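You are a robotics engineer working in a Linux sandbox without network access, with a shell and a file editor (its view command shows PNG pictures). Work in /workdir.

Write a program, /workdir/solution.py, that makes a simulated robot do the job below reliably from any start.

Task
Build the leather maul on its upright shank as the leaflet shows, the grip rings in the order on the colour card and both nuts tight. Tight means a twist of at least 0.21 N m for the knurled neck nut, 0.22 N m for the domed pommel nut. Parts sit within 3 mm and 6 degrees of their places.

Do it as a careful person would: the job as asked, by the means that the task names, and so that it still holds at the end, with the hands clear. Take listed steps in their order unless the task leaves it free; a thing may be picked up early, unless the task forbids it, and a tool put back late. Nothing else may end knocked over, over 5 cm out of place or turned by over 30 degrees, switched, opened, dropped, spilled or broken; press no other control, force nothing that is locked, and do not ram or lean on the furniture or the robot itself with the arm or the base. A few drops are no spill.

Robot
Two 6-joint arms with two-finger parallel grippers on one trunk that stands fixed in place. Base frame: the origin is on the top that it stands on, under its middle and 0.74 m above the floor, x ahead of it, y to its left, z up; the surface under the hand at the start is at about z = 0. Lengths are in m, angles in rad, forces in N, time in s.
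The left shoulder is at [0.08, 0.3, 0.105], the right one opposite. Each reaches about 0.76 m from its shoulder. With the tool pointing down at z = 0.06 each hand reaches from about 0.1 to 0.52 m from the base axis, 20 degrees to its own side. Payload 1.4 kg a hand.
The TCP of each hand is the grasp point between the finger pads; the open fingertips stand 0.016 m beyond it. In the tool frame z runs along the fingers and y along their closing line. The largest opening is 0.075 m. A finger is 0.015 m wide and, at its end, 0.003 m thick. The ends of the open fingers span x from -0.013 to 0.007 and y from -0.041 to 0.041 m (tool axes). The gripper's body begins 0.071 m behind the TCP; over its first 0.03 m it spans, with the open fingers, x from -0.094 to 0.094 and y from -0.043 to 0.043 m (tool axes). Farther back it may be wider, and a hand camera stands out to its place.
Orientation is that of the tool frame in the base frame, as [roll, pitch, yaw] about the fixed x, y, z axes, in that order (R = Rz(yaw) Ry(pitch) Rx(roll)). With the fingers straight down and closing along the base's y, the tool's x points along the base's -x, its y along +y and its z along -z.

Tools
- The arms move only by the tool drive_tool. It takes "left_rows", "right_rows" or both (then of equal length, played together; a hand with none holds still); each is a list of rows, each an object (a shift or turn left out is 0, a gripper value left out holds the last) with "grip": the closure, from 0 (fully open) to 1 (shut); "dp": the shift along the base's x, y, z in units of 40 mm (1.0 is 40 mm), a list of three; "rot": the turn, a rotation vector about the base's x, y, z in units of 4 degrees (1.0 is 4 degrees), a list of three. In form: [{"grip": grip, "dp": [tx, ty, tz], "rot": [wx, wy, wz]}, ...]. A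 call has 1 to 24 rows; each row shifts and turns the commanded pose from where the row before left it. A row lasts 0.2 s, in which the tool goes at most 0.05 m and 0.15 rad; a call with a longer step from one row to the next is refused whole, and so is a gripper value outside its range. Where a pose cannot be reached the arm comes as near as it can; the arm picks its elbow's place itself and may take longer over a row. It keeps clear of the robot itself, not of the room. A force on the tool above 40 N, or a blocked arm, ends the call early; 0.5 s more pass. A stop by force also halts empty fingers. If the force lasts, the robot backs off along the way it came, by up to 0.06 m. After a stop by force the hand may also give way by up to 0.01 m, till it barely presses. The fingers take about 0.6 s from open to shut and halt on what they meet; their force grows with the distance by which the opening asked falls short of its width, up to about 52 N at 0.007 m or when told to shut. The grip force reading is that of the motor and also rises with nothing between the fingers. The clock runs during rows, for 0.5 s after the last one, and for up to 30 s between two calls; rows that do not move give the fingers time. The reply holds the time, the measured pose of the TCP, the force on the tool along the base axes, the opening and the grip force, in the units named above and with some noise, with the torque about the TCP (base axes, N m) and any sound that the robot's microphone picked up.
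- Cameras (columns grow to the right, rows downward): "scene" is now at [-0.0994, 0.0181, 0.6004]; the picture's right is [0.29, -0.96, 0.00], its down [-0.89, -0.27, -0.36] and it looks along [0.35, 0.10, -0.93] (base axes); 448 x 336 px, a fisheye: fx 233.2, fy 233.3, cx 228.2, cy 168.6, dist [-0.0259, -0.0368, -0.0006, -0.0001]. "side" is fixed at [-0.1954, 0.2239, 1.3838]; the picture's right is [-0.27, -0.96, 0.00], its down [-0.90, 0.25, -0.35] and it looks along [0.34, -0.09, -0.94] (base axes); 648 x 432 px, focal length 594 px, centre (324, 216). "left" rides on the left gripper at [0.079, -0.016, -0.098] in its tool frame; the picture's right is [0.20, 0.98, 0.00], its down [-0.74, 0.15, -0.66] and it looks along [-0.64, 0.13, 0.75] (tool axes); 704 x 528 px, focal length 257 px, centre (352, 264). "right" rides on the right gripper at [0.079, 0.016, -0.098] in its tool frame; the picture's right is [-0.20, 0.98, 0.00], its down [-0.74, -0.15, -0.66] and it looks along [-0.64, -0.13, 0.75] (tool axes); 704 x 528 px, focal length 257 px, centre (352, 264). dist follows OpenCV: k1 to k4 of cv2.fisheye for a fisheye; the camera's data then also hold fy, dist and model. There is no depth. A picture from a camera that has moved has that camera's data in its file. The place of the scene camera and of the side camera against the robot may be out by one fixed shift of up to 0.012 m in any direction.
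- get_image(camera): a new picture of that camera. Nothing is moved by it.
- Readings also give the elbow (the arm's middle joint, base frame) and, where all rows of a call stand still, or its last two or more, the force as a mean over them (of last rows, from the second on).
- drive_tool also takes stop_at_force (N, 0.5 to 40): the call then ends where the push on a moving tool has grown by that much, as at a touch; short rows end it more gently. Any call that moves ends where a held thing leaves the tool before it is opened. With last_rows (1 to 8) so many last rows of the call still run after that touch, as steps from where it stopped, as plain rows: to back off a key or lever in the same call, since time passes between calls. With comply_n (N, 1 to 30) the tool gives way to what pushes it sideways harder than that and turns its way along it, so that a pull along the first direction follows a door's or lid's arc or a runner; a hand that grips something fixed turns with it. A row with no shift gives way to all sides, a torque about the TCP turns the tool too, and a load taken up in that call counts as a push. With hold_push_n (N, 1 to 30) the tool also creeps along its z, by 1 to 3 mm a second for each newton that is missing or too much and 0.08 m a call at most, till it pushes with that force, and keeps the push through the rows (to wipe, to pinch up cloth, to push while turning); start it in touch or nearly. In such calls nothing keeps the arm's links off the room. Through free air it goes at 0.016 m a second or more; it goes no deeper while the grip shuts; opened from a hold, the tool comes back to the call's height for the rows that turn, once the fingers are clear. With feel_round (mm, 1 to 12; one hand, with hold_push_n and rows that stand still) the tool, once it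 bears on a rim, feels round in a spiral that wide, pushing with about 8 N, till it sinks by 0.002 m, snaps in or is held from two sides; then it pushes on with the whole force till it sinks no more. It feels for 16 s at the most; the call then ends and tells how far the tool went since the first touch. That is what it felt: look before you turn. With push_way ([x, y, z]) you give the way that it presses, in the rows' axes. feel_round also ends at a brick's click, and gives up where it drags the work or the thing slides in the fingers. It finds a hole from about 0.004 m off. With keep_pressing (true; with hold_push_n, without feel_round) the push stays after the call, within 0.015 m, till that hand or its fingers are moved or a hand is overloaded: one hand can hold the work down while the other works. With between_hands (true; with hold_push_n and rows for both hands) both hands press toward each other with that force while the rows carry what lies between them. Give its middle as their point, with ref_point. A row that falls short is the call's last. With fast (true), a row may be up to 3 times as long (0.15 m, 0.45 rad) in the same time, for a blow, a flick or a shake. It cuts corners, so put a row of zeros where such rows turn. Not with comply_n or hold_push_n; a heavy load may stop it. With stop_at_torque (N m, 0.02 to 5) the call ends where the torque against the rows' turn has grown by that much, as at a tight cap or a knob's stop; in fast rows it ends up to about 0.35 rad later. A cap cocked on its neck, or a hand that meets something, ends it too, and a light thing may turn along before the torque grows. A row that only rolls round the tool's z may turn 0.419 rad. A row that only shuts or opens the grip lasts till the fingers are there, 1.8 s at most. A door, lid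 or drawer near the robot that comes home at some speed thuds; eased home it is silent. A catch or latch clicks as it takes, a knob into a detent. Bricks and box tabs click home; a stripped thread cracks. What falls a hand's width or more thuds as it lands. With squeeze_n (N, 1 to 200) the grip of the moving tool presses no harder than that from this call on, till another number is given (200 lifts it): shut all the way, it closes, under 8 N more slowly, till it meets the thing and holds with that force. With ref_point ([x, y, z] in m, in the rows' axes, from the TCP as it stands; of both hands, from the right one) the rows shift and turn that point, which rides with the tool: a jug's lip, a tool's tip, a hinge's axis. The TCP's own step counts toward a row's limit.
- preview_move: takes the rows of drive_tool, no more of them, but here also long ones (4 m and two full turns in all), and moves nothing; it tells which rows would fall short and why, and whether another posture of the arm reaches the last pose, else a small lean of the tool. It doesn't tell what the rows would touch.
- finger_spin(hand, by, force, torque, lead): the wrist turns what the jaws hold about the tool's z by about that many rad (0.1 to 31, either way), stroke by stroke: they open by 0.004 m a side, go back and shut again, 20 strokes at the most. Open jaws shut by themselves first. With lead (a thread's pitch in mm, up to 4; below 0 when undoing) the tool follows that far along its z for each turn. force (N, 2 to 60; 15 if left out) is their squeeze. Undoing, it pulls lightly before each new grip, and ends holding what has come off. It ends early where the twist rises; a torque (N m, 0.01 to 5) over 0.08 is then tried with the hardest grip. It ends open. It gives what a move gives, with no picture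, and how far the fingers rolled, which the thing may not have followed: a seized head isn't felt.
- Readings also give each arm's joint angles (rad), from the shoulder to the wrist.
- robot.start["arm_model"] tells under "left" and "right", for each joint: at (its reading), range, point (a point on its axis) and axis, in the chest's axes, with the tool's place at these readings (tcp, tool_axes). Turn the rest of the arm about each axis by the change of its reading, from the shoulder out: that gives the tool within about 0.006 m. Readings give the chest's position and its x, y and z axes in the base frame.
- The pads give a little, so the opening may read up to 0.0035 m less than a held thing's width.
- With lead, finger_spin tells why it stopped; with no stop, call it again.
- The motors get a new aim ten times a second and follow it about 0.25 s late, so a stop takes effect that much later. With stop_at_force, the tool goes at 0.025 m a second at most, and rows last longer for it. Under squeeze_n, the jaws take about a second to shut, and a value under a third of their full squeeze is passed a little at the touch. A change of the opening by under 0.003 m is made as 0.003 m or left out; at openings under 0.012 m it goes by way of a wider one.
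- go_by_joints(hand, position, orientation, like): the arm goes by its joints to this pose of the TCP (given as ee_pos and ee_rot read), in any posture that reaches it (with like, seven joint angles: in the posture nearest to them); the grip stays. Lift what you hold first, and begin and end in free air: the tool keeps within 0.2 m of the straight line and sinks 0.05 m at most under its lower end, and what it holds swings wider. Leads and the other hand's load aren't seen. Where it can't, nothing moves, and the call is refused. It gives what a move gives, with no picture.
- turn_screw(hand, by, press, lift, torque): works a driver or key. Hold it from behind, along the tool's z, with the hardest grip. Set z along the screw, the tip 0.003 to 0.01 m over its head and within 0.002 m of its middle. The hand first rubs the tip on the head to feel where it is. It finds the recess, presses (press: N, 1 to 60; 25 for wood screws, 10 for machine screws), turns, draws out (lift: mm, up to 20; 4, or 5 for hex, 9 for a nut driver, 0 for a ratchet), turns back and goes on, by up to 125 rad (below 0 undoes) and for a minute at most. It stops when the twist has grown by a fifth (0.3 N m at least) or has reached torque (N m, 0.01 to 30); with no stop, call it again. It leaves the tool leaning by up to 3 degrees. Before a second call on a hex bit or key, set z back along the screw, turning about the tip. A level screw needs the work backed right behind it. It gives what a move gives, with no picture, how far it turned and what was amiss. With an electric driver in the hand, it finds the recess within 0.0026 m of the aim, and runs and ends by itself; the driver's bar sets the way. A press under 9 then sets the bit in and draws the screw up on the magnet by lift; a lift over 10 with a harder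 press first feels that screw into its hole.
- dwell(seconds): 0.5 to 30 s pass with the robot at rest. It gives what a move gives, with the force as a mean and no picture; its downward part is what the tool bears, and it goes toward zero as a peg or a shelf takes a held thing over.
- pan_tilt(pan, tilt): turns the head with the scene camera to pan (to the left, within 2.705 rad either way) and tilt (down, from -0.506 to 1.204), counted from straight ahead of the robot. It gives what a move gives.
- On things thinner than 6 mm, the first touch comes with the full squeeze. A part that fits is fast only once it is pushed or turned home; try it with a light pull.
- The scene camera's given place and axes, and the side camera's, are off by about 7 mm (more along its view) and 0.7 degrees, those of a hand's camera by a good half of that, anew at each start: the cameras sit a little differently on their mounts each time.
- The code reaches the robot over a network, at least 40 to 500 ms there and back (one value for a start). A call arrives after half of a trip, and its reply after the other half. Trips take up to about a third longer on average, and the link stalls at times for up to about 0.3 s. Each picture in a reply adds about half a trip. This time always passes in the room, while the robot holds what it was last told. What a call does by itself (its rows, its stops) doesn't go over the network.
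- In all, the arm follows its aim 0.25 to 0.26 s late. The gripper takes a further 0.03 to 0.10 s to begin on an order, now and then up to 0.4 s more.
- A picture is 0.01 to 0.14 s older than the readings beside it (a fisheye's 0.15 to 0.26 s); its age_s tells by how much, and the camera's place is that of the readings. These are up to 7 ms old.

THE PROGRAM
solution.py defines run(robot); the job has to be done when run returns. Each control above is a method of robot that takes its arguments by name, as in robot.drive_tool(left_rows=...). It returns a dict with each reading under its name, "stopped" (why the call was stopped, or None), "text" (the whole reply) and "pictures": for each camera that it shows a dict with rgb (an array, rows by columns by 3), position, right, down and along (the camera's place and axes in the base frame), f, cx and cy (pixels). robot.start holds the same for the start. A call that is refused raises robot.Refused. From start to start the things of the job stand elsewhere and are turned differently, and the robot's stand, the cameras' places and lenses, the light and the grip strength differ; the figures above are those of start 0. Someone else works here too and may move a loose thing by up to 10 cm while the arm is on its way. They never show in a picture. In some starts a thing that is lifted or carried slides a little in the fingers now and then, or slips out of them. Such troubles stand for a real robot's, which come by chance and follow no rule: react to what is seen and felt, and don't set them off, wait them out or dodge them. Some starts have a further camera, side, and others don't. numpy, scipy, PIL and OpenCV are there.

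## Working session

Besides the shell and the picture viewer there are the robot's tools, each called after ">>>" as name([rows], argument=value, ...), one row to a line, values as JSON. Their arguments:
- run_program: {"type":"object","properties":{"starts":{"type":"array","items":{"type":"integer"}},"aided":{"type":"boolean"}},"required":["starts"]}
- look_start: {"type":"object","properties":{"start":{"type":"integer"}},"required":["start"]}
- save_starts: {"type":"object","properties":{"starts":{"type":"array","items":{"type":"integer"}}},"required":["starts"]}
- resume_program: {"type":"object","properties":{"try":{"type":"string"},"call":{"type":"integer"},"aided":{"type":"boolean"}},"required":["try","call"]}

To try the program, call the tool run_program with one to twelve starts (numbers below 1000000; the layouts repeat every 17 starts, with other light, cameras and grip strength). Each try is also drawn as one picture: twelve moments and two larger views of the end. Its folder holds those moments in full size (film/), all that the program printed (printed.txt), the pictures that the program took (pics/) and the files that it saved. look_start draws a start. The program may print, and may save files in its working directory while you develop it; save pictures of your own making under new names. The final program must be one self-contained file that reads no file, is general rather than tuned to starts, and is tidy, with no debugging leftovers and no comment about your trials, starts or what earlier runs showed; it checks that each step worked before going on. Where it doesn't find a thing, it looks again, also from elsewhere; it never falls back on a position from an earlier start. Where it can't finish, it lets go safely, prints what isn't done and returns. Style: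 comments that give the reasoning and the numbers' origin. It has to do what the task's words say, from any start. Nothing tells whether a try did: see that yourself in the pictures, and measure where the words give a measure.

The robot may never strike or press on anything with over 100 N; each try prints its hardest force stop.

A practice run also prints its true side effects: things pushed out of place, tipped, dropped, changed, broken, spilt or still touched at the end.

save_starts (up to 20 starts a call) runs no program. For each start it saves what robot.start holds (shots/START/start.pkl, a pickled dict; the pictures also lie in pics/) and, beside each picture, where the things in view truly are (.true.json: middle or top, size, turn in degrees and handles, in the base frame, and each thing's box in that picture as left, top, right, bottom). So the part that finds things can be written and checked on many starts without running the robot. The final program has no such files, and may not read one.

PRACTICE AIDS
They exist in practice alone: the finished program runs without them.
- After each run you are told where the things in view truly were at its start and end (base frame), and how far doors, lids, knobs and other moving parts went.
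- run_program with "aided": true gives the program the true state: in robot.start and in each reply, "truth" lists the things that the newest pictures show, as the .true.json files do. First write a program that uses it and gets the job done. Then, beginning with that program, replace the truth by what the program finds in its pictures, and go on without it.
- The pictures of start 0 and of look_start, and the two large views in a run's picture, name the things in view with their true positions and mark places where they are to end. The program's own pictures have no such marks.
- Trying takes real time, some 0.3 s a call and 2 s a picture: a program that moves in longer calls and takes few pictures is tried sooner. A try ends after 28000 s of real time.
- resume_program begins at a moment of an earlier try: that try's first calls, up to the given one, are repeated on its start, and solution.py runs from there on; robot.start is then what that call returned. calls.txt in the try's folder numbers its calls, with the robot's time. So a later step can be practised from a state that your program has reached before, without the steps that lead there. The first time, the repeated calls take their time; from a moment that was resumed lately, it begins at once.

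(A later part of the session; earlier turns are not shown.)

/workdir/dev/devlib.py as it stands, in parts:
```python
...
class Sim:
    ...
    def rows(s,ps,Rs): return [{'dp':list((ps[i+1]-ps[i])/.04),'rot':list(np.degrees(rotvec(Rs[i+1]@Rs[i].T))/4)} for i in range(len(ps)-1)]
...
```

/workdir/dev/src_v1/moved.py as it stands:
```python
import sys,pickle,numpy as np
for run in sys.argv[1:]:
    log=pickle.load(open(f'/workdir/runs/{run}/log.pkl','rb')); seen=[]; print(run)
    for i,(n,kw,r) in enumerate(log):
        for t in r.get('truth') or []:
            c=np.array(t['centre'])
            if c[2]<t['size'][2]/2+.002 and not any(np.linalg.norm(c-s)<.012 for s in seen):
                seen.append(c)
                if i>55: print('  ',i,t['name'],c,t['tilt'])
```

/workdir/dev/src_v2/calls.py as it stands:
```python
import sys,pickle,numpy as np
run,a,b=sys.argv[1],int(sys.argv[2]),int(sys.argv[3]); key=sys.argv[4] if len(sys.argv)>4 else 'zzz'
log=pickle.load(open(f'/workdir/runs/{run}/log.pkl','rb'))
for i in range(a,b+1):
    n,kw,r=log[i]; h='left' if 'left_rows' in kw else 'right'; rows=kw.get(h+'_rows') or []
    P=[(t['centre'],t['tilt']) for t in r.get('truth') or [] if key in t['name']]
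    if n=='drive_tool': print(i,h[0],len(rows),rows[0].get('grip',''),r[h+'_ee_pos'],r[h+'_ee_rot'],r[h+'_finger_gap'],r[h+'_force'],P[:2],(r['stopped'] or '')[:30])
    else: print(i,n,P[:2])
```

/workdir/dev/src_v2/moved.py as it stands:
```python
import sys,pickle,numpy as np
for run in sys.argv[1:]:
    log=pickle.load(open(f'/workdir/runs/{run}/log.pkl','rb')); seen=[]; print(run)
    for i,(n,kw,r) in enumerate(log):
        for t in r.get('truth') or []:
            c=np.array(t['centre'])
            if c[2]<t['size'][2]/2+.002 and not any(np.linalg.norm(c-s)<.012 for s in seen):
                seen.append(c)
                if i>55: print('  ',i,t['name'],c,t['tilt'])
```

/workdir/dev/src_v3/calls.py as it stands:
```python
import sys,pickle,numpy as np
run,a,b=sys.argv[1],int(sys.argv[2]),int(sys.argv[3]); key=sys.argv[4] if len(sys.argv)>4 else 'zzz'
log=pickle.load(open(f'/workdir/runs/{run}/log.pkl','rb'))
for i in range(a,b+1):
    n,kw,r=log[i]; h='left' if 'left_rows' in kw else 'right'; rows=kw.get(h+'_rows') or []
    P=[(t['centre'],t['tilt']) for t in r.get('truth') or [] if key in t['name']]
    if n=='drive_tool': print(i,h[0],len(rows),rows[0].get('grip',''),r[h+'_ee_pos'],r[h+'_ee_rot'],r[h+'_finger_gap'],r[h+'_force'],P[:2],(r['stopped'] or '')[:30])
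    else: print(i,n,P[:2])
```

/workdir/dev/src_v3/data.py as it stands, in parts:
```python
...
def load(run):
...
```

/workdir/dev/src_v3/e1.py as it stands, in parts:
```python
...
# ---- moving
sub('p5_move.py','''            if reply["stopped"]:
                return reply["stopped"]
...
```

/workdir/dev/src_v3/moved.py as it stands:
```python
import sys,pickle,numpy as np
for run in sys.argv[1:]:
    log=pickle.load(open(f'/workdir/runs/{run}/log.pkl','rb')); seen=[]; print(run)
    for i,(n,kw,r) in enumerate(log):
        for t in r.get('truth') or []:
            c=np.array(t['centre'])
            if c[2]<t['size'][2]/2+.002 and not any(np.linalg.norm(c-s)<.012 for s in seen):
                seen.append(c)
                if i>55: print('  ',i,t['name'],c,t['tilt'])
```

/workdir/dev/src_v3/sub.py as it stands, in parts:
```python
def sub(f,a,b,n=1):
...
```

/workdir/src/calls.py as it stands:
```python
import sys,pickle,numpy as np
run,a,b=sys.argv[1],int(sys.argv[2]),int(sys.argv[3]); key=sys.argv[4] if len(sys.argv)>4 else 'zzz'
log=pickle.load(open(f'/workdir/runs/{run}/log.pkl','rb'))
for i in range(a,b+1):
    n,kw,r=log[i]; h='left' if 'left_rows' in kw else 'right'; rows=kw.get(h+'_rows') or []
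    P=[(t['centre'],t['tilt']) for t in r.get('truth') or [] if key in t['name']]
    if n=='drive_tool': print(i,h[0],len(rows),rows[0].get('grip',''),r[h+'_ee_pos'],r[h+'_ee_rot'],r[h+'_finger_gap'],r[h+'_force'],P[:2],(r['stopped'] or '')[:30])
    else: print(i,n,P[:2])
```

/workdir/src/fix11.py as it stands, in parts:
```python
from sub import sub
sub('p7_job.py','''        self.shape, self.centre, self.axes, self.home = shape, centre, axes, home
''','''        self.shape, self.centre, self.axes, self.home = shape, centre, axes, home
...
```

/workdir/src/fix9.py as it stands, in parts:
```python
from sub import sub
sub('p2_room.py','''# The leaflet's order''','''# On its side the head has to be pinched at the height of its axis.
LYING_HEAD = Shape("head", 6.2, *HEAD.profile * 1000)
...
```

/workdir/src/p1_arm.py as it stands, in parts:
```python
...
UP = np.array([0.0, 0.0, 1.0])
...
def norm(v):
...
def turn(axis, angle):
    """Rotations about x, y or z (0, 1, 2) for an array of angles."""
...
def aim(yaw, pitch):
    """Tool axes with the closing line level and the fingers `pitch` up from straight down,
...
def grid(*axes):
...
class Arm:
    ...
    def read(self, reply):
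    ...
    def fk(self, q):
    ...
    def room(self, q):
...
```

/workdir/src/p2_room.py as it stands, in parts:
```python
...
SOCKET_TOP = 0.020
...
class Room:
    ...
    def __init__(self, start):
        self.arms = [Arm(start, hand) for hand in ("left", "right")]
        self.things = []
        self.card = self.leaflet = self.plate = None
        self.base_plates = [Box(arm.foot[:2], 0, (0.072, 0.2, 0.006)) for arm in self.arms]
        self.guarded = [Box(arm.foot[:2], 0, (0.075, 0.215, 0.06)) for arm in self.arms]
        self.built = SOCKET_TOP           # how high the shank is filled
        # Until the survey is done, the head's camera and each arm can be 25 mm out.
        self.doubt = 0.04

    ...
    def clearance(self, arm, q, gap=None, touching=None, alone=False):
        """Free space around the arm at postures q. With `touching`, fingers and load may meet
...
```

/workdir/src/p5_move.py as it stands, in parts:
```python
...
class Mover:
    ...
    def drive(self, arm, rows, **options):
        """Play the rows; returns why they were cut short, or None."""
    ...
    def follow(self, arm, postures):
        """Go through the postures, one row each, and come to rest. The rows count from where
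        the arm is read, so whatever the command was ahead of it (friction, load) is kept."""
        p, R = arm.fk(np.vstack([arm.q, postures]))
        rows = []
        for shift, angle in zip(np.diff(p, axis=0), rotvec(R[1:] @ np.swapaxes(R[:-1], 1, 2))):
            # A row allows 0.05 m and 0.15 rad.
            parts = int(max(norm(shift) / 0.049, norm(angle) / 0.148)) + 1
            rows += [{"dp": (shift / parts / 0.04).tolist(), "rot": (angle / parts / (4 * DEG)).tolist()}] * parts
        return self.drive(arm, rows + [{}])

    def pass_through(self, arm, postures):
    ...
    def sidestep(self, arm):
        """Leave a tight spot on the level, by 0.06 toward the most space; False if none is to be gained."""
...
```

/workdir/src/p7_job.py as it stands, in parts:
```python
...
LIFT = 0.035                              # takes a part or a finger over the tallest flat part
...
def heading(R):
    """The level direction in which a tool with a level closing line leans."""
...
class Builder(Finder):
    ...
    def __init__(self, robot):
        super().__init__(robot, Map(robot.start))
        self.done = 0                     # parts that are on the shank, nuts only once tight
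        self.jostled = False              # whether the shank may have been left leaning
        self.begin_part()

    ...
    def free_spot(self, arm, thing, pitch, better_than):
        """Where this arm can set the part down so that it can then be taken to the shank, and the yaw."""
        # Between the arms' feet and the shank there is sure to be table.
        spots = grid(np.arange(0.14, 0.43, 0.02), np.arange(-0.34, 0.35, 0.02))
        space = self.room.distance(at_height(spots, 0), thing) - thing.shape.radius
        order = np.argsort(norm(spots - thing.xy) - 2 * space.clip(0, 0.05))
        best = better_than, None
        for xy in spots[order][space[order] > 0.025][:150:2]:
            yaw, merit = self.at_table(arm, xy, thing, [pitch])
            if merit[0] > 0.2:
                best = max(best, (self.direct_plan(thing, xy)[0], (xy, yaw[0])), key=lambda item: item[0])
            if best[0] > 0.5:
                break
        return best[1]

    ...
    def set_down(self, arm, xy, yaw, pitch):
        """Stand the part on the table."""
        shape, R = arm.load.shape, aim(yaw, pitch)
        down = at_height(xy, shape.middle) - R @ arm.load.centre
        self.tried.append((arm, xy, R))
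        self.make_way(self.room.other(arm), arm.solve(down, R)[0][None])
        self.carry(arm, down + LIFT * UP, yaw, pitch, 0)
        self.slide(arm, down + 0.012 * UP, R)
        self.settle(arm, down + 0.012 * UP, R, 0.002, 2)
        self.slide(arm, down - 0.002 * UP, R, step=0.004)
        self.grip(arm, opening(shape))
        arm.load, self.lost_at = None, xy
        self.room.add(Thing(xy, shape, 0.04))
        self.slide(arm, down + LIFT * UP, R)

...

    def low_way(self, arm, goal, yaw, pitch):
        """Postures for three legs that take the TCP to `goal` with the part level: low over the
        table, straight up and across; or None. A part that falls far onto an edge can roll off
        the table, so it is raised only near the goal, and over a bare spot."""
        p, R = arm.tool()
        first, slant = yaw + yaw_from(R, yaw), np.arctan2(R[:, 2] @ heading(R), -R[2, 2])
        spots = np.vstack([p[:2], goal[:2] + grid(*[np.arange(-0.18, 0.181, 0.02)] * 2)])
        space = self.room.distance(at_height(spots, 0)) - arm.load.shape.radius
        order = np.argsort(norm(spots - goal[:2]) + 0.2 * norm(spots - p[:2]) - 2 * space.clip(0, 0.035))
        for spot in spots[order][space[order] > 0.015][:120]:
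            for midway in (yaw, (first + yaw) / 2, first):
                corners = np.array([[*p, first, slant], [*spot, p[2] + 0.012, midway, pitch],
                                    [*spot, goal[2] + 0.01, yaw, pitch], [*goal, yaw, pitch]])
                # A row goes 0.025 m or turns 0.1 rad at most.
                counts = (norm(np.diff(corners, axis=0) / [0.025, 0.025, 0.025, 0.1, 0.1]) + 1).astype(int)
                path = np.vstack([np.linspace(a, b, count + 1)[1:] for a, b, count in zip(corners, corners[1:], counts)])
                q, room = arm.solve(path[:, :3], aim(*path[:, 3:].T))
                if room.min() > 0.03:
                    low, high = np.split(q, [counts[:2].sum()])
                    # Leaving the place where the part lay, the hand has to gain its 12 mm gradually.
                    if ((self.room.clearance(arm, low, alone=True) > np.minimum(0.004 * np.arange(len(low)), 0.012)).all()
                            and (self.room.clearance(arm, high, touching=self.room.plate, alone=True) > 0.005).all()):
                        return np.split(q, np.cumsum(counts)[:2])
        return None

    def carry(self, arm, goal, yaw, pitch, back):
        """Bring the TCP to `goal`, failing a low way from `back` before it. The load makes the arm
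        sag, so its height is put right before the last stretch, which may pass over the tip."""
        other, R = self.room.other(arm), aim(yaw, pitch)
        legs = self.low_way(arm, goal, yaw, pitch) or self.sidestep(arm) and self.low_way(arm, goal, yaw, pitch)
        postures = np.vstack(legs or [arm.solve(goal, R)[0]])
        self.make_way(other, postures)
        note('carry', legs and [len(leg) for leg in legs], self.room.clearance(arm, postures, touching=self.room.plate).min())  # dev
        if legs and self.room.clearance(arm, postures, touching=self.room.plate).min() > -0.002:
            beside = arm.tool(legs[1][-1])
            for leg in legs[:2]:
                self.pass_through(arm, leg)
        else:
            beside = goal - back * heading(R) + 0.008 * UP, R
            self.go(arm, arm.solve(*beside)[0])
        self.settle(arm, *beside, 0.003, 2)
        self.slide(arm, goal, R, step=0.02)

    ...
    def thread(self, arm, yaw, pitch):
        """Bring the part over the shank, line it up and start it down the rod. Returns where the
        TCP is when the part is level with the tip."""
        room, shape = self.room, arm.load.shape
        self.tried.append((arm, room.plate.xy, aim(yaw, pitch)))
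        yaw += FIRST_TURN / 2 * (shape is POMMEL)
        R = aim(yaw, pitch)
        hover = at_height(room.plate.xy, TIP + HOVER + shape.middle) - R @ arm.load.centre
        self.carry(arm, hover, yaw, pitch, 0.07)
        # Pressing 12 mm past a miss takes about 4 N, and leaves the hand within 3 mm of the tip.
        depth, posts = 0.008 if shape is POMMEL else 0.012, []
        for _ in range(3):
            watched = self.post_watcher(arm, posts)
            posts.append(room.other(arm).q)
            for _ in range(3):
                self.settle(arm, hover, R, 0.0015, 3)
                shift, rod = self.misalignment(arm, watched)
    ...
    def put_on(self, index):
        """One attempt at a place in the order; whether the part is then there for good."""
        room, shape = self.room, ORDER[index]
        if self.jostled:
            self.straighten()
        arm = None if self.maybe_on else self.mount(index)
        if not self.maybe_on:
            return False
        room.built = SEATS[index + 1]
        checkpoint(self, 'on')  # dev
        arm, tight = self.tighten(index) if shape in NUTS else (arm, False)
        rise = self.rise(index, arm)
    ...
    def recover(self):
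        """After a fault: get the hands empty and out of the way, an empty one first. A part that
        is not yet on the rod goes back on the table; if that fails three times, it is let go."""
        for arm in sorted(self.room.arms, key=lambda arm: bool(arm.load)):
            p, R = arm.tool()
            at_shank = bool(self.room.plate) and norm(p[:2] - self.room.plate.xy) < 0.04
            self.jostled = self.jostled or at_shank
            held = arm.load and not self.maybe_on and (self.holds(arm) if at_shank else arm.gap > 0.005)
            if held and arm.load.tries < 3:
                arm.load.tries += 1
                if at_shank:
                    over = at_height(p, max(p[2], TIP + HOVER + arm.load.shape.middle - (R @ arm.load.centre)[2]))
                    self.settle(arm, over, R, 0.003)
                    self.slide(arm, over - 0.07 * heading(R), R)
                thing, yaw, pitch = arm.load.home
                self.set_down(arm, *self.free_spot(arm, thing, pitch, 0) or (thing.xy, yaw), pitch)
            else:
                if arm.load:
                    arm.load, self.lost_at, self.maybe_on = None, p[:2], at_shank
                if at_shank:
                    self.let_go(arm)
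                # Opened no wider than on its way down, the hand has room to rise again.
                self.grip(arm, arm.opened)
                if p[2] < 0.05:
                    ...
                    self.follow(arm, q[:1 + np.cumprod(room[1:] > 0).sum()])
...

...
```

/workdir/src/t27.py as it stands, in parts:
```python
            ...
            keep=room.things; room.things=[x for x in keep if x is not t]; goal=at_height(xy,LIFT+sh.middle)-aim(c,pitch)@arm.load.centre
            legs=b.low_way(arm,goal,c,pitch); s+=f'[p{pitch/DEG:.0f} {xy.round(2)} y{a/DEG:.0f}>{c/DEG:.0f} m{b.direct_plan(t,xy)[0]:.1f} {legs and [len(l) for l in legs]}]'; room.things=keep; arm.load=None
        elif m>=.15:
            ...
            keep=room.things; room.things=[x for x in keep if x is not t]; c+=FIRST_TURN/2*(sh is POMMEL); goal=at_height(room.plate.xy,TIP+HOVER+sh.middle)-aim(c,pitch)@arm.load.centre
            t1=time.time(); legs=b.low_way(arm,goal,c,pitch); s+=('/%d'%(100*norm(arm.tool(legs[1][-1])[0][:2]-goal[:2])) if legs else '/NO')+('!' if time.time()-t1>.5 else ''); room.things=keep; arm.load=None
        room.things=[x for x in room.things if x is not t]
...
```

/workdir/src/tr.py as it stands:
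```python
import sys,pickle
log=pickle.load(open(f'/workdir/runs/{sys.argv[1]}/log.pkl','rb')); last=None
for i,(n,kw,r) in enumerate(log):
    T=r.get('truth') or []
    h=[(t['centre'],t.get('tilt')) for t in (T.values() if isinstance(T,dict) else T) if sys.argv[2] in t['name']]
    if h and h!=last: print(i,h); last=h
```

View /workdir/view/a.png

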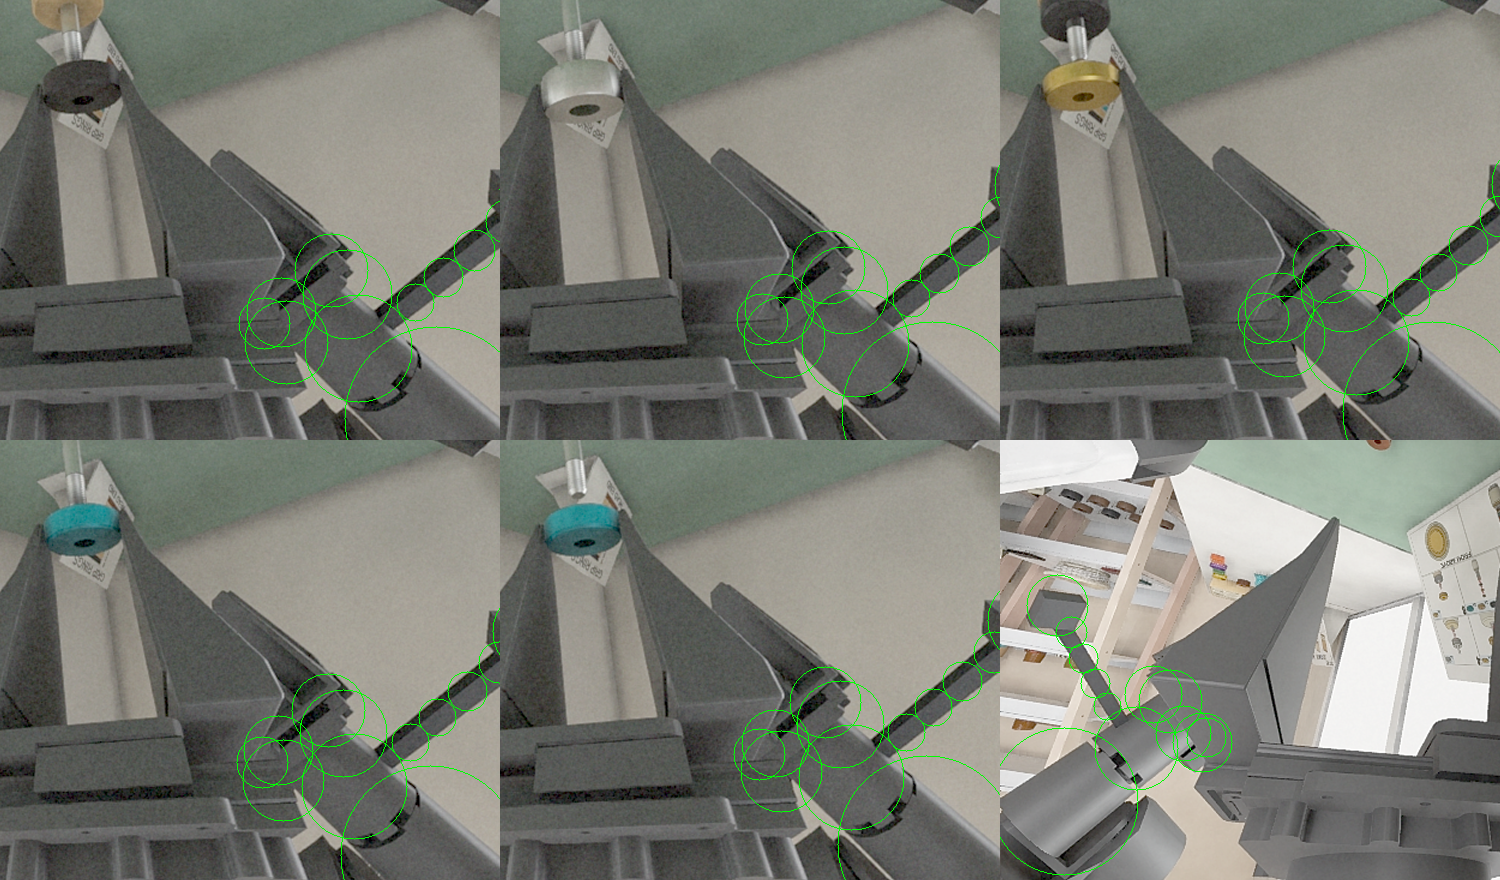

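```bash
cd /workdir/src; python3 - <<'E'
from sub import sub
import re
sub('p5_move.py','''        return self.drive(arm, rows + [{}])
''','''        stopped = self.drive(arm, rows + [{}])
        # Friction and a load leave the tool up to 0.028 short; beyond that it leans on something.
        if not stopped and norm(p[-1] - arm.fk(arm.q)[0]) > 0.035:
            self.drive(arm, [{key: [-x for x in row[key]] for key in row} for row in rows[::-1]] + [{}])
            self.room.jostled = True
            return "something was in the way"
        return stopped
''')
s=open('p7_job.py').read()
s=s.replace("        self.jostled = False              # whether the shank may have been left leaning\n","")
s=s.replace("self.jostled = self.jostled or at_shank","self.room.jostled |= bool(at_shank)").replace("if self.jostled","if room.jostled").replace("self.jostled","self.room.jostled")
open('p7_job.py','w').write(s)
sub('p2_room.py','''        self.built = SOCKET_TOP           # how high the shank is filled
''','''        self.built = SOCKET_TOP           # how high the shank is filled
        self.jostled = False              # whether it may have been left leaning
''')
sub('p7_job.py','''    def low_way(self, arm, goal, yaw, pitch):''','''    def low_way(self, arm, goal, yaw, pitch, touching):''')
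sub('p7_job.py','''                    # Leaving the place where the part lay, the hand has to gain its 12 mm gradually.
                    if ((self.room.clearance(arm, low, alone=True) > np.minimum(0.004 * np.arange(len(low)), 0.012)).all()
                            and (self.room.clearance(arm, high, touching=self.room.plate, alone=True) > 0.005).all()):
                        return np.split(q, np.cumsum(counts)[:2])
''','''                    free = np.r_[self.room.clearance(arm, low, alone=True),
                                 self.room.clearance(arm, high, touching=touching, alone=True)]
                    # Only near either end may the hand have less than 12 mm to spare.
                    needed = 0.004 * np.minimum(np.arange(len(q)), np.arange(len(q), 0, -1)).clip(0, 3)
                    if (free > needed).all():
                        return np.split(q, np.cumsum(counts)[:2])
''')
sub('p7_job.py','''    def carry(self, arm, goal, yaw, pitch, back):
        """Bring the TCP to `goal`, failing a low way from `back` before it. The load makes the arm
        sag, so its height is put right before the last stretch, which may pass over the tip."""
        other, R = self.room.other(arm), aim(yaw, pitch)
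        legs = self.low_way(arm, goal, yaw, pitch) or self.sidestep(arm) and self.low_way(arm, goal, yaw, pitch)
''','''    def carry(self, arm, goal, yaw, pitch, shank=None):
        """Bring the TCP to `goal`, which may lie just over the `shank`. The load makes the arm sag,
        so its height is put right before the last stretch, which then passes over the tip."""
        other, R, way = self.room.other(arm), aim(yaw, pitch), (arm, goal, yaw, pitch, shank)
        legs = self.low_way(*way) or self.sidestep(arm) and self.low_way(*way)
''')
sub('p7_job.py','''self.room.clearance(arm, postures, touching=self.room.plate).min())  # dev
        if legs and self.room.clearance(arm, postures, touching=self.room.plate).min() > -0.002:''','''self.room.clearance(arm, postures, touching=shank).min())  # dev
        if legs and self.room.clearance(arm, postures, touching=shank).min() > -0.002:''')
sub('p7_job.py','''            beside = goal - back * heading(R) + 0.008 * UP, R''','''            beside = goal - (0.07 if shank else 0) * heading(R) + 0.008 * UP, R''')
sub('p7_job.py','self.carry(arm, down + LIFT * UP, yaw, pitch, 0)','self.carry(arm, down + LIFT * UP, yaw, pitch)')
sub('p7_job.py','self.carry(arm, hover, yaw, pitch, 0.07)','self.carry(arm, hover, yaw, pitch, room.plate)')
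sub('p7_job.py','''        spots = grid(np.arange(0.14, 0.43, 0.02), np.arange(-0.34, 0.35, 0.02))
''','''        spots = grid(np.arange(0.14, 0.43, 0.02), np.arange(-0.34, 0.35, 0.02))
        # The hand is 0.11 long from its middle to its camera, and should be free to turn.
        spots = spots[norm(spots - self.room.plate.xy) > 0.125]
''')
sub('t27.py',"legs=b.low_way(arm,goal,c,pitch); s+=f'[p","legs=b.low_way(arm,goal,c,pitch,None); s+=f'[p")
sub('t27.py',"t1=time.time(); legs=b.low_way(arm,goal,c,pitch);","t1=time.time(); legs=b.low_way(arm,goal,c,pitch,room.plate);")
E
grep -n "jostled" p*.py | cut -c1-120; export OMP_NUM_THREADS=1; timeout 560 python3 t27.py 2>&1 | cut -c1-330
```

```text
p2_room.py:87:        self.jostled = False              # whether it may have been left leaning
p5_move.py:45:            self.room.jostled = True
p7_job.py:507:            self.room.jostled = True
p7_job.py:589:        self.room.jostled = False
p7_job.py:664:        if room.jostled:
p7_job.py:674:        if room.jostled or rise is None or rise > SEATED:
p7_job.py:701:            self.room.jostled |= bool(at_shank)
0 [0.28 0.07] 2 rL0.3/8 sL-0.9>R0.6[ 0.14 -0.28][p-35 [ 0.22 -0.28] y-19>-70 m0.8 [10, 1, 1]] |l55/110 |l55/110 1s
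1 [0.28 0.03] 0 |l55/110 |l55/110 1s
2 [0.34 0.  ] 2 rR-0.7>L0.7[0.13 0.24][p-28 [0.16 0.2 ] y10>18 m0.8 [3, 1, 1]] rR-0.4>R0.3[ 0.4  -0.04][p10 [ 0.32 -0.12] y-4>35 m0.9 [6, 4, 1]] |l55/110 |l55/110 1s
3 [0.35 0.01] 0 |l55/110 |l55/110 1s
4 [0.33 0.21] 1 pL0.5/8 |l55/110 |l55/100 1s
5 [0.34 0.01] 1 nL0.1>R0.9[ 0.41 -0.05][p10 [ 0.42 -0.1 ] y8>29 m0.9 [5, 1, 1]] |l55/110 |l55/110 1s
6 [0.33 0.  ] 0 |l55/110 |l55/110 1s
7 [0.34 0.01] 0 |l55/110 |l55/110 1s
8 [ 0.33 -0.19] 1 pR0.5/9 |r55/110 |r55/105 1s
9 [0.34 0.02] 2 rL0.3/NO rR-0.2>L0.6[0.41 0.02][p10 [0.42 0.12] y17>-48 m0.8 None] |l55/110 |l55/110 2s
10 [0.3  0.06] 1 rR0.4/10 |l55/110 |l55/110 1s
11 [0.34 0.01] 2 nL-0.4>R0.9[ 0.16 -0.26][p-20 [ 0.18 -0.24] y-20>20 m0.6 [8, 1, 1]] pL0.0>L0.5[0.42 0.04][p10 [0.42 0.14] y-22>-24 m0.8 [5, 1, 1]] |l55/110 |l55/110 1s
12 [0.34 0.01] 2 rL-1.4>R0.6[ 0.14 -0.32][p-35 [ 0.22 -0.34] y-52>-91 m0.8 [8, 1, 1]] rL0.5/11 |l55/110 |l55/110 1s
13 [ 0.33 -0.19] 3 rR0.5/8 rR0.5/10 pR0.5/10 |r55/110 |r55/105 1s
14 [0.33 0.21] 1 pL0.5/12 |l55/110 |l55/100 1s
15 [0.32 0.  ] 0 |l55/110 |l55/110 1s
16 [ 0.28 -0.14] 3 rR-0.5>R0.9[ 0.15 -0.37][p-20 [ 0.22 -0.34] y-65>-49 m0.6 [5, 1, 1]] sL0.3/10 pR0.4/10 |r55/70 |r55/100 1s
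```

```bash
cd /workdir/src; n(){ grep -B$3 -A1 -m1 "#$2\] TROUBLE" ../runs/043_start$1/notes.txt | cut -c1-170; echo; }; n 153 562 5; n 162 596 4; n 153 463 3; n 164 160 3; n 165 490 3; python3 tr.py 043_start153 leaflet | head -5; python3 tr.py 043_start155 card | head -5
```

```text
[935s #556] checkpoint on
[935s #557]    rise 0.0 0.769 this view 0.0 0.769
[935s #557] checkpoint 9
[935s #557] assigned [2. 1. 5. 1. 0.]
[935s #557] plan 9 ring [0.12 0.18] 0.251 right
[944s #562] TROUBLE the right arm finds no free way
[944s #562] checkpoint 9

[1010s #594]    rise 0.0 0.879 this view 0.0 0.879
[1010s #594] checkpoint 10
[1010s #594] assigned [1. 3. 1. 0.]
[1010s #594] plan 10 ring [0.44 0.14] 0.628 left
[1016s #596] TROUBLE the left arm finds no free way
[1016s #596] checkpoint 10

[768s #450] assigned [2. 1. 4. 2. 2. 2. 1. 0.]
[768s #450] plan 6 ring [0.47 0.01] 0.903 left
[789s #462] take ring left -42 35 off [ 1.08 -0.89  1.79] map [ 0.8  -0.54]
[792s #463] TROUBLE the fingers did not close on the ring
[792s #463] checkpoint 6

[321s #151] assigned [ 7.  4.  5. 11.  5.  5.  1.  4.  7. 11. 12.  7.  6.]
[321s #151] plan 1 wide washer [0.43 0.14] 0.92 left
[332s #159] take wide washer left -24 35 off [ 0.46 -0.52  0.31] map [-0.4  -0.66]
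[335s #160] TROUBLE the fingers did not close on the wide washer
[335s #160] checkpoint 1

[777s #485] assigned [6. 1. 1. 3. 1. 0.]
[777s #485] plan 8 ring [ 0.14 -0.33] -1.54 right
[777s #485] relay [ 0.14 -0.33] [ 0.22 -0.34] [-52.14 -35.   -91.07 -35.  ]
[787s #490] TROUBLE the ring is no longer where it was
[787s #490] checkpoint 8

0 [([0.521, -0.262, 0.133], 0)]
476 [([0.522, -0.264, 0.133], 0)]
0 [([0.539, 0.269, 0.068], 0)]
577 [([0.54, 0.271, 0.068], 0)]
```

```bash
cd /workdir/src; python3 moved.py 043_start153 043_start164 043_start165 043_start162 | cut -c1-100 | head -30; python3 calls.py 043_start153 458 480 zzz | cut -c1-130; sed -n '/#463\] TROUBLE/,/#480/p' ../runs/043_start153/notes.txt | head -12 | cut -c1-150
```

```text
043_start153
   456 leather grip ring [ 0.528 -0.01   0.005] 0
   665 small brass washer [ 0.209 -0.275  0.004] 0
043_start164
   155 wide brass washer [0.473 0.075 0.004] 0
   215 knurled neck nut [ 0.198 -0.241  0.007] 0
043_start165
   506 leather grip ring [ 0.217 -0.345  0.005] 1
043_start162
   555 leather grip ring [ 0.42  -0.007  0.005] 0
   694 domed pommel nut [ 0.171 -0.054  0.011] 0
458 l 2  [0.47, 0.0131, 0.0488] [3.126, 0.654, 2.44] 0.0478 [0.5, 0.8, 0.3] [] 
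459 l 4  [0.4719, 0.0113, 0.0274] [3.124, 0.667, 2.439] 0.0478 [-0.9, 0.5, 0.6] [] 
460 l 2  [0.4721, 0.0118, 0.0269] [3.126, 0.665, 2.442] 0.0478 [-0.7, 0.6, -0.2] [] 
461 l 2  [0.472, 0.0116, 0.0269] [3.125, 0.665, 2.44] 0.0478 [0.3, 0.4, 1.4] [] 
462 l 2  [0.4716, 0.0113, 0.027] [3.127, 0.668, 2.44] 0.0478 [1.9, -1.2, 1.2] [] 
463 l 1 1.0 [0.4711, 0.011, 0.0263] [3.136, 0.672, 2.445] 0.0 [0.0, -0.8, 1.3] [] 
464 l 1 0.36 [0.4774, 0.018, 0.0271] [3.115, 0.677, 2.449] 0.0478 [0.7, 1.3, 1.5] [] 
465 l 7  [0.4624, 0.0097, 0.0746] [-3.133, 0.637, 2.438] 0.0478 [2.3, -1.1, -0.1] [] 
466 l 24  [0.2246, 0.369, 0.2849] [3.119, 0.82, -2.747] 0.0478 [1.1, -1.3, 0.7] [] 
467 l 5  [0.2029, 0.3708, 0.2849] [3.121, 0.836, -2.688] 0.0478 [0.0, -0.3, 0.7] [] 
468 r 1 0.0 [0.2071, -0.3715, 0.2841] [3.128, 0.854, 2.716] 0.075 [0.5, -0.6, -0.2] [] 
469 l 23  [0.4557, 0.0969, 0.1566] [3.039, 0.609, 2.037] 0.0478 [-0.8, -0.9, 0.4] [] 
470 get_image []
471 l 1 0.36 [0.4557, 0.0969, 0.1566] [3.039, 0.609, 2.037] 0.0478 [0.5, 0.1, -0.5] [] 
472 l 7  [0.5252, -0.0087, 0.0805] [3.093, 0.616, 1.695] 0.0478 [-3.0, 1.2, -1.0] [] 
473 get_image []
474 l 4  [0.5242, -0.0135, 0.0486] [3.101, 0.627, 1.688] 0.0479 [0.6, 0.4, 0.6] [] 
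475 l 2  [0.5247, -0.013, 0.0481] [3.095, 0.625, 1.682] 0.0479 [0.7, -0.6, 1.3] [] 
476 l 5  [0.5259, -0.0121, 0.0265] [3.077, 0.621, 1.679] 0.0478 [1.4, 0.9, 0.6] [] 
477 l 2  [0.5254, -0.0124, 0.0243] [3.081, 0.623, 1.686] 0.0479 [0.9, 0.0, 3.7] [] 
478 l 2  [0.5254, -0.0119, 0.0238] [3.09, 0.618, 1.69] 0.0479 [-1.6, 0.8, -0.3] [] 
479 l 2  [0.5251, -0.012, 0.0238] [3.09, 0.618, 1.69] 0.0479 [-1.2, 2.5, 1.8] [] 
480 l 1 1.0 [0.5254, -0.0128, 0.0238] [3.089, 0.621, 1.69] 0.031 [-1.3, 0.4, 1.7] [] 
[792s #463] TROUBLE the fingers did not close on the ring
[792s #463] checkpoint 6
[803s #468] assign [25.  1.  1.  2.  2.  2.  1.  0.]
[808s #470] scan left 1 of 8
[808s #470] assigned [2. 1. 5. 2. 2. 2. 1. 0.]
[808s #470] plan 6 ring [ 0.52 -0.01] 0.659 left
[820s #479] take ring left -83 35 off [-0.05  0.21  1.23] map [-0.1   0.12]
[823s #481] gap 31.0
[823s #481] carry [9, 8, 5] 0.014
[836s #487]       rod clarity 0.239
[836s #487]    rod left -1.8 range 0.138
[836s #488]       rod clarity 0.354
```

```bash
cd /workdir/src; python3 - <<'E'
import glob,pickle,numpy as np
M=[]
for d in sorted(glob.glob('/workdir/runs/043*/log.pkl')):
    if '155' in d: continue
    log=pickle.load(open(d,'rb')); last=log[0][2]
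    for i,(n,kw,r) in enumerate(log[1:],1):
        if n=='drive_tool':
            h='left' if 'left_rows' in kw else 'right'; rows=kw[h+'_rows']
            dp=sum((np.array(x.get('dp',[0,0,0])) for x in rows),np.zeros(3))*.04
            if len(rows) in(3,4) and -.0126<dp[2]<-.0112 and r[h+'_finger_gap']<.06 and r[h+'_ee_pos'][2]>.06: M.append((r[h+'_ee_pos'][2]-last[h+'_ee_pos'][2]-dp[2])*1e3)
        if 'left_ee_pos' in r: last=r
M=np.array(M); print(len(M),np.percentile(M,[1,10,50,90,99]).round(1),np.sort(M)[-8:].round(1))
E
python3 calls.py 043_start169 384 392 | cut -c1-120;  python3 calls.py 043_start162 349 354 | cut -c1-120
```

```text
297 [-4.6 -1.5  0.1  1.6  4.4] [3.2 3.9 4.1 4.2 4.4 4.6 5.5 6.6]
384 l 2  [0.2831, -0.1258, 0.2365] [-3.118, 0.691, 2.074] 0.0304 [0.2, -0.4, 0.2] [] 
385 get_image []
386 l 13  [0.2824, -0.1255, 0.22] [-3.117, 0.693, 2.081] 0.0304 [-0.5, 0.1, 0.8] [] 
387 l 4  [0.2823, -0.1265, 0.2146] [-3.115, 0.709, 2.082] 0.0304 [-0.1, -1.0, 0.7] [] 
388 l 2  [0.2823, -0.1252, 0.2195] [-3.115, 0.704, 2.082] 0.0304 [0.0, 0.3, -1.1] [] 
389 l 4  [0.2823, -0.1255, 0.2075] [-3.117, 0.69, 2.08] 0.0304 [0.4, 0.1, 0.1] [] 
390 l 4  [0.2826, -0.1255, 0.1918] [-3.117, 0.677, 2.081] 0.0304 [1.2, -1.2, 0.9] [] 
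391 l 4  [0.2813, -0.1258, 0.1813] [-3.117, 0.698, 2.079] 0.0304 [0.6, -1.0, 0.5] [] 
392 l 4  [0.2808, -0.126, 0.1701] [-3.117, 0.702, 2.079] 0.0304 [-0.2, -1.7, -0.7] [] 
349 get_image []
350 r 13  [0.3302, 0.0044, 0.2165] [-3.114, 0.6, -2.281] 0.0308 [0.1, -0.3, -0.1] [] 
351 r 4  [0.33, 0.0051, 0.21] [-3.115, 0.611, -2.279] 0.0308 [0.2, 0.0, 0.8] [] 
352 r 2  [0.33, 0.0045, 0.2118] [-3.115, 0.602, -2.281] 0.0308 [0.0, -0.5, -1.0] [] 
353 r 4  [0.3292, 0.0043, 0.2001] [-3.114, 0.597, -2.28] 0.0308 [0.5, 1.5, 0.8] [] 
354 r 4  [0.3289, 0.0041, 0.1874] [-3.114, 0.6, -2.281] 0.0308 [0.8, 0.3, 0.1] [] 
```

```bash
cd /workdir/src; ls; wc -l p*; cat p5_move.py
```

```text
__pycache__
build.py
calls.py
chk.py
chk1.py
ck.py
collect.py
data.py
dev_note.py
drops.py
dry.py
dumps.py
e1.py
e2.py
fix1.py
fix10.py
fix11.py
fix2.py
fix3.py
fix4.py
fix5.py
fix6.py
fix7.py
fix8.py
fix9.py
g4.py
g5.py
g6.py
guard.py
guard2.py
guard3.py
moved.py
p0_head.txt
p1_arm.py
p2_room.py
p3_see.py
p4_map.py
p5_move.py
p6_look.py
p7_job.py
resume.py
sub.py
t1.py
t10.py
t11.py
t12.py
t13.py
t14.py
t15.py
t16.py
t17.py
t18.py
t19.py
t2.py
t20.py
t21.py
t22.py
t23.py
t24.py
t25.py
t26.py
t27.py
t27b.py
t28.py
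t29.py
t3.py
t30.py
t31.py
t32.py
t33.py
t34.py
t35.py
t36.py
t37.py
t38.py
t39.py
t4.py
t40.py
t41.py
t42.py
t5.py
t6.py
t7.py
t8.py
t9.py
takes.py
tr.py
    13 p0_head.txt
   245 p1_arm.py
   163 p2_room.py
   333 p3_see.py
   326 p4_map.py
   179 p5_move.py
   221 p6_look.py
   762 p7_job.py
  2242 total
from p4_map import *  # build


# ---------------------------------------------------------------------------- moving

FELL_SHORT = "out of reach"


class Mover:
    """Drives the arms along free paths."""

    MARGIN = 0.02      # the soft joints leave the tool up to about a centimetre off its path

    def __init__(self, robot, room):
        self.robot, self.room = robot, room

    def drive(self, arm, rows, **options):
        """Play the rows; returns why they were cut short, or None."""
        for first in range(0, len(rows), 24):
            try:
                reply = self.robot.drive_tool(**{arm.hand + "_rows": rows[first:first + 24]}, **options)
            except self.robot.Refused as refusal:
                raise Trouble(f"a move of the {arm.hand} arm was refused ({refusal})") from None
            for each in self.room.arms:
                each.read(reply)
            # A row that the robot will not finish ends the call too, but is told only in words.
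            stopped = reply["stopped"] or next((line for line in reply["text"].splitlines() if FELL_SHORT in line), None)
            if stopped:
                return stopped
        return None

    def follow(self, arm, postures):
        """Go through the postures, one row each, and come to rest. The rows count from where
        the arm is read, so whatever the command was ahead of it (friction, load) is kept."""
        p, R = arm.fk(np.vstack([arm.q, postures]))
        rows = []
        for shift, angle in zip(np.diff(p, axis=0), rotvec(R[1:] @ np.swapaxes(R[:-1], 1, 2))):
            # A row allows 0.05 m and 0.15 rad.
            parts = int(max(norm(shift) / 0.049, norm(angle) / 0.148)) + 1
            rows += [{"dp": (shift / parts / 0.04).tolist(), "rot": (angle / parts / (4 * DEG)).tolist()}] * parts
        stopped = self.drive(arm, rows + [{}])
        # Friction and a load leave the tool up to 0.028 short; beyond that it leans on something.
        if not stopped and norm(p[-1] - arm.fk(arm.q)[0]) > 0.035:
            self.drive(arm, [{key: [-x for x in row[key]] for key in row} for row in rows[::-1]] + [{}])
            self.room.jostled = True
            return "something was in the way"
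        return stopped

    def pass_through(self, arm, postures):
        stopped = self.follow(arm, postures)
        if stopped:
            raise Trouble(f"the {arm.hand} arm was stopped ({stopped})")

    def grip(self, arm, gap, squeeze=None):
        options = {"squeeze_n": squeeze} if squeeze else {}
        arm.opened = gap or arm.opened
        self.drive(arm, [{"grip": float(np.clip(1 - gap / FULL_GAP, 0, 1))}], **options)

    def slide(self, arm, p, R, step=0.015):
        """Straight to the true pose p, R, by `step` a row."""
        p0, R0 = arm.tool()
        angle = rotvec(R @ R0.T)
        count = int(max(norm(p - p0) / step, norm(angle) / 0.1)) + 1
        part = np.arange(1, count + 1)[:, None] / count
        postures, room = arm.solve(p0 + part * (p - p0), rot(part * angle) @ R0)
        if room[-1] < -0.02:
            raise Trouble(f"the {arm.hand} arm cannot reach there")
        self.pass_through(arm, postures)

    def settle(self, arm, p, R, within, tries=5):
        """Repeat the last bit of a move until friction has let the tool arrive."""
        for _ in range(tries):
            if norm(arm.tool()[0] - p) < within:
                return
            self.slide(arm, p, R)
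            # Friction and the heaviest load account for 0.013; to ask again would be to push.
            if norm(arm.tool()[0] - p) > 0.02:
                raise Trouble(f"something holds the {arm.hand} hand back")

    def sidestep(self, arm):
        """Leave a tight spot on the level, by 0.06 toward the most space; False if none is to be gained."""
        p, R = arm.tool()
        ends = p + np.linspace(0, 0.06, 5)[:, None, None] * turn(2, np.arange(16) * np.pi / 8)[..., 0]
        q, room = arm.solve(ends, R)
        free = np.minimum(room / 10, self.room.clearance(arm, q))
        gain = (free[-1] - free[0]) * (free.min(0) > min(free[0, 0] - 0.001, 0.005))
        if gain.max() > 0.002:
            self.slide(arm, ends[-1, gain.argmax()], R)
        return gain.max() > 0.002

    def route(self, arm, goal):
        """Postures through which straight joint moves lead to the goal, or None."""
        ends = np.array([arm.q, goal])
        at_ends = self.room.clearance(arm, ends) - 0.002

        def free(a, b):
            q = a + np.linspace(0, 1, 34)[1:-1, None, None] * (b - a)
            # Close to an end that is itself tight, the path only has to gain space gradually.
            needed = (at_ends + 0.04 * norm(q[..., None, :] - ends)).min(-1)
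            return (self.room.clearance(arm, q) > np.minimum(needed, self.MARGIN)).all(0)

        if free(ends[:1], ends[1:])[0]:
            return [goal]
        detour = norm(arm.poses - ends[0]) + norm(arm.poses - goal)
        vias = arm.poses[np.argsort(detour)[:1500:3]]
        vias = vias[self.room.clearance(arm, vias) > 1.5 * self.MARGIN][:200]
        from_start, to_goal = [], []
        for first in range(0, len(vias), 20):
            some = vias[first:first + 20]
            a, b = free(ends[0], some), free(some, goal)
            if (a & b).any():
                return [some[np.argmax(a & b)], goal]
            from_start += list(some[a])
            to_goal += list(some[b])
        for via in from_start[:15] if to_goal else []:
            joined = free(via, np.array(to_goal[:20]))
            if joined.any():
                return [via, to_goal[np.argmax(joined)], goal]
        return None

    def travel(self, arm, goal):
        """Go to the posture by a free route; False if there is none."""
        route = self.route(arm, goal)
        for q in route or []:
            p, R = arm.fk(np.linspace(arm.q, q, 30))
            length = norm(np.diff(p, axis=0)).max() * 29
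            angle = norm(rotvec(R[1:] @ np.swapaxes(R[:-1], 1, 2))).max() * 29
            # Easing in and out peaks at pi/2 of the mean step.
            count = int(np.pi / 2 * max(length / 0.04, angle / 0.14)) + 1
            eased = (1 - np.cos(np.pi * np.arange(1, count + 1) / count)) / 2
            stopped = self.follow(arm, arm.q + eased[:, None] * (q - arm.q))
            if stopped and FELL_SHORT in stopped:
                return False
            if stopped:
                raise Trouble(f"the {arm.hand} arm was stopped on its way ({stopped})")
        return route is not None

    def go(self, arm, goal, within=0.0):
        """Travel to the posture, with the other arm moved aside if it is in the way."""
        other = self.room.other(arm)
        self.make_way(other, goal[None])
        if norm(arm.q - goal) < within or self.travel(arm, goal):
            return
        self.make_way(other, np.linspace(arm.q, goal, 8))
        if not (self.travel(arm, goal) or self.park(other) and self.travel(arm, goal)):
            raise Trouble(f"the {arm.hand} arm finds no free way")

    def rests(self, arm):
        """Postures with the hand drawn back over its own foot; the first points a little outward."""
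        bearing = np.sign(arm.foot[1]) * np.array([25, 45, 65, 85, 5, -15]) * DEG
        p = arm.foot + np.c_[0.15 * np.cos(bearing), 0.15 * np.sin(bearing), np.full(6, 0.27)]
        return arm.solve(p, aim(bearing, np.full(6, 45 * DEG)))[0]

    def make_way(self, arm, postures):
        """Get this arm clear of the postures that the other one is about to take."""
        centres = self.room.other(arm).balls(postures)[0].reshape(-1, 3)
        radii = np.tile(self.room.other(arm).balls()[1], len(postures))
        choices = np.vstack([arm.q, self.rests(arm)])
        apart = np.array([(cdist(centres, c) - r - radii[:, None]).min() for c, r in map(arm.balls, choices)])
        for k in np.argsort(-np.minimum(apart, ARMS_APART + 0.035), kind="stable"):
            if k == 0 or self.travel(arm, choices[k]):
                return

    def park(self, arm):
        return any(norm(arm.q - q) < 0.1 or self.travel(arm, q) for q in self.rests(arm))

    def go_to_best(self, arm, postures, merit, share=lambda q: 1):
        """Travel to the free posture with the most merit. `share` tells how much of a posture's
        merit holds; it is slow, so only the most promising ones are asked."""
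        order = np.argsort(-merit)[:min(400, np.count_nonzero(merit > 0))]
        if len(order):
            order = order[self.room.clearance(arm, postures[order]) > 0.03]
        ranked = []
        for k in order[:80]:
            if len(ranked) > 3 and merit[k] < ranked[0][0]:
                break
            ranked = sorted(ranked + [(merit[k] * share(postures[k]), k)], reverse=True)
            ranked = [item for item in ranked if item[0] > 0]
        return any(self.travel(arm, postures[k]) for _, k in ranked[:5])
```

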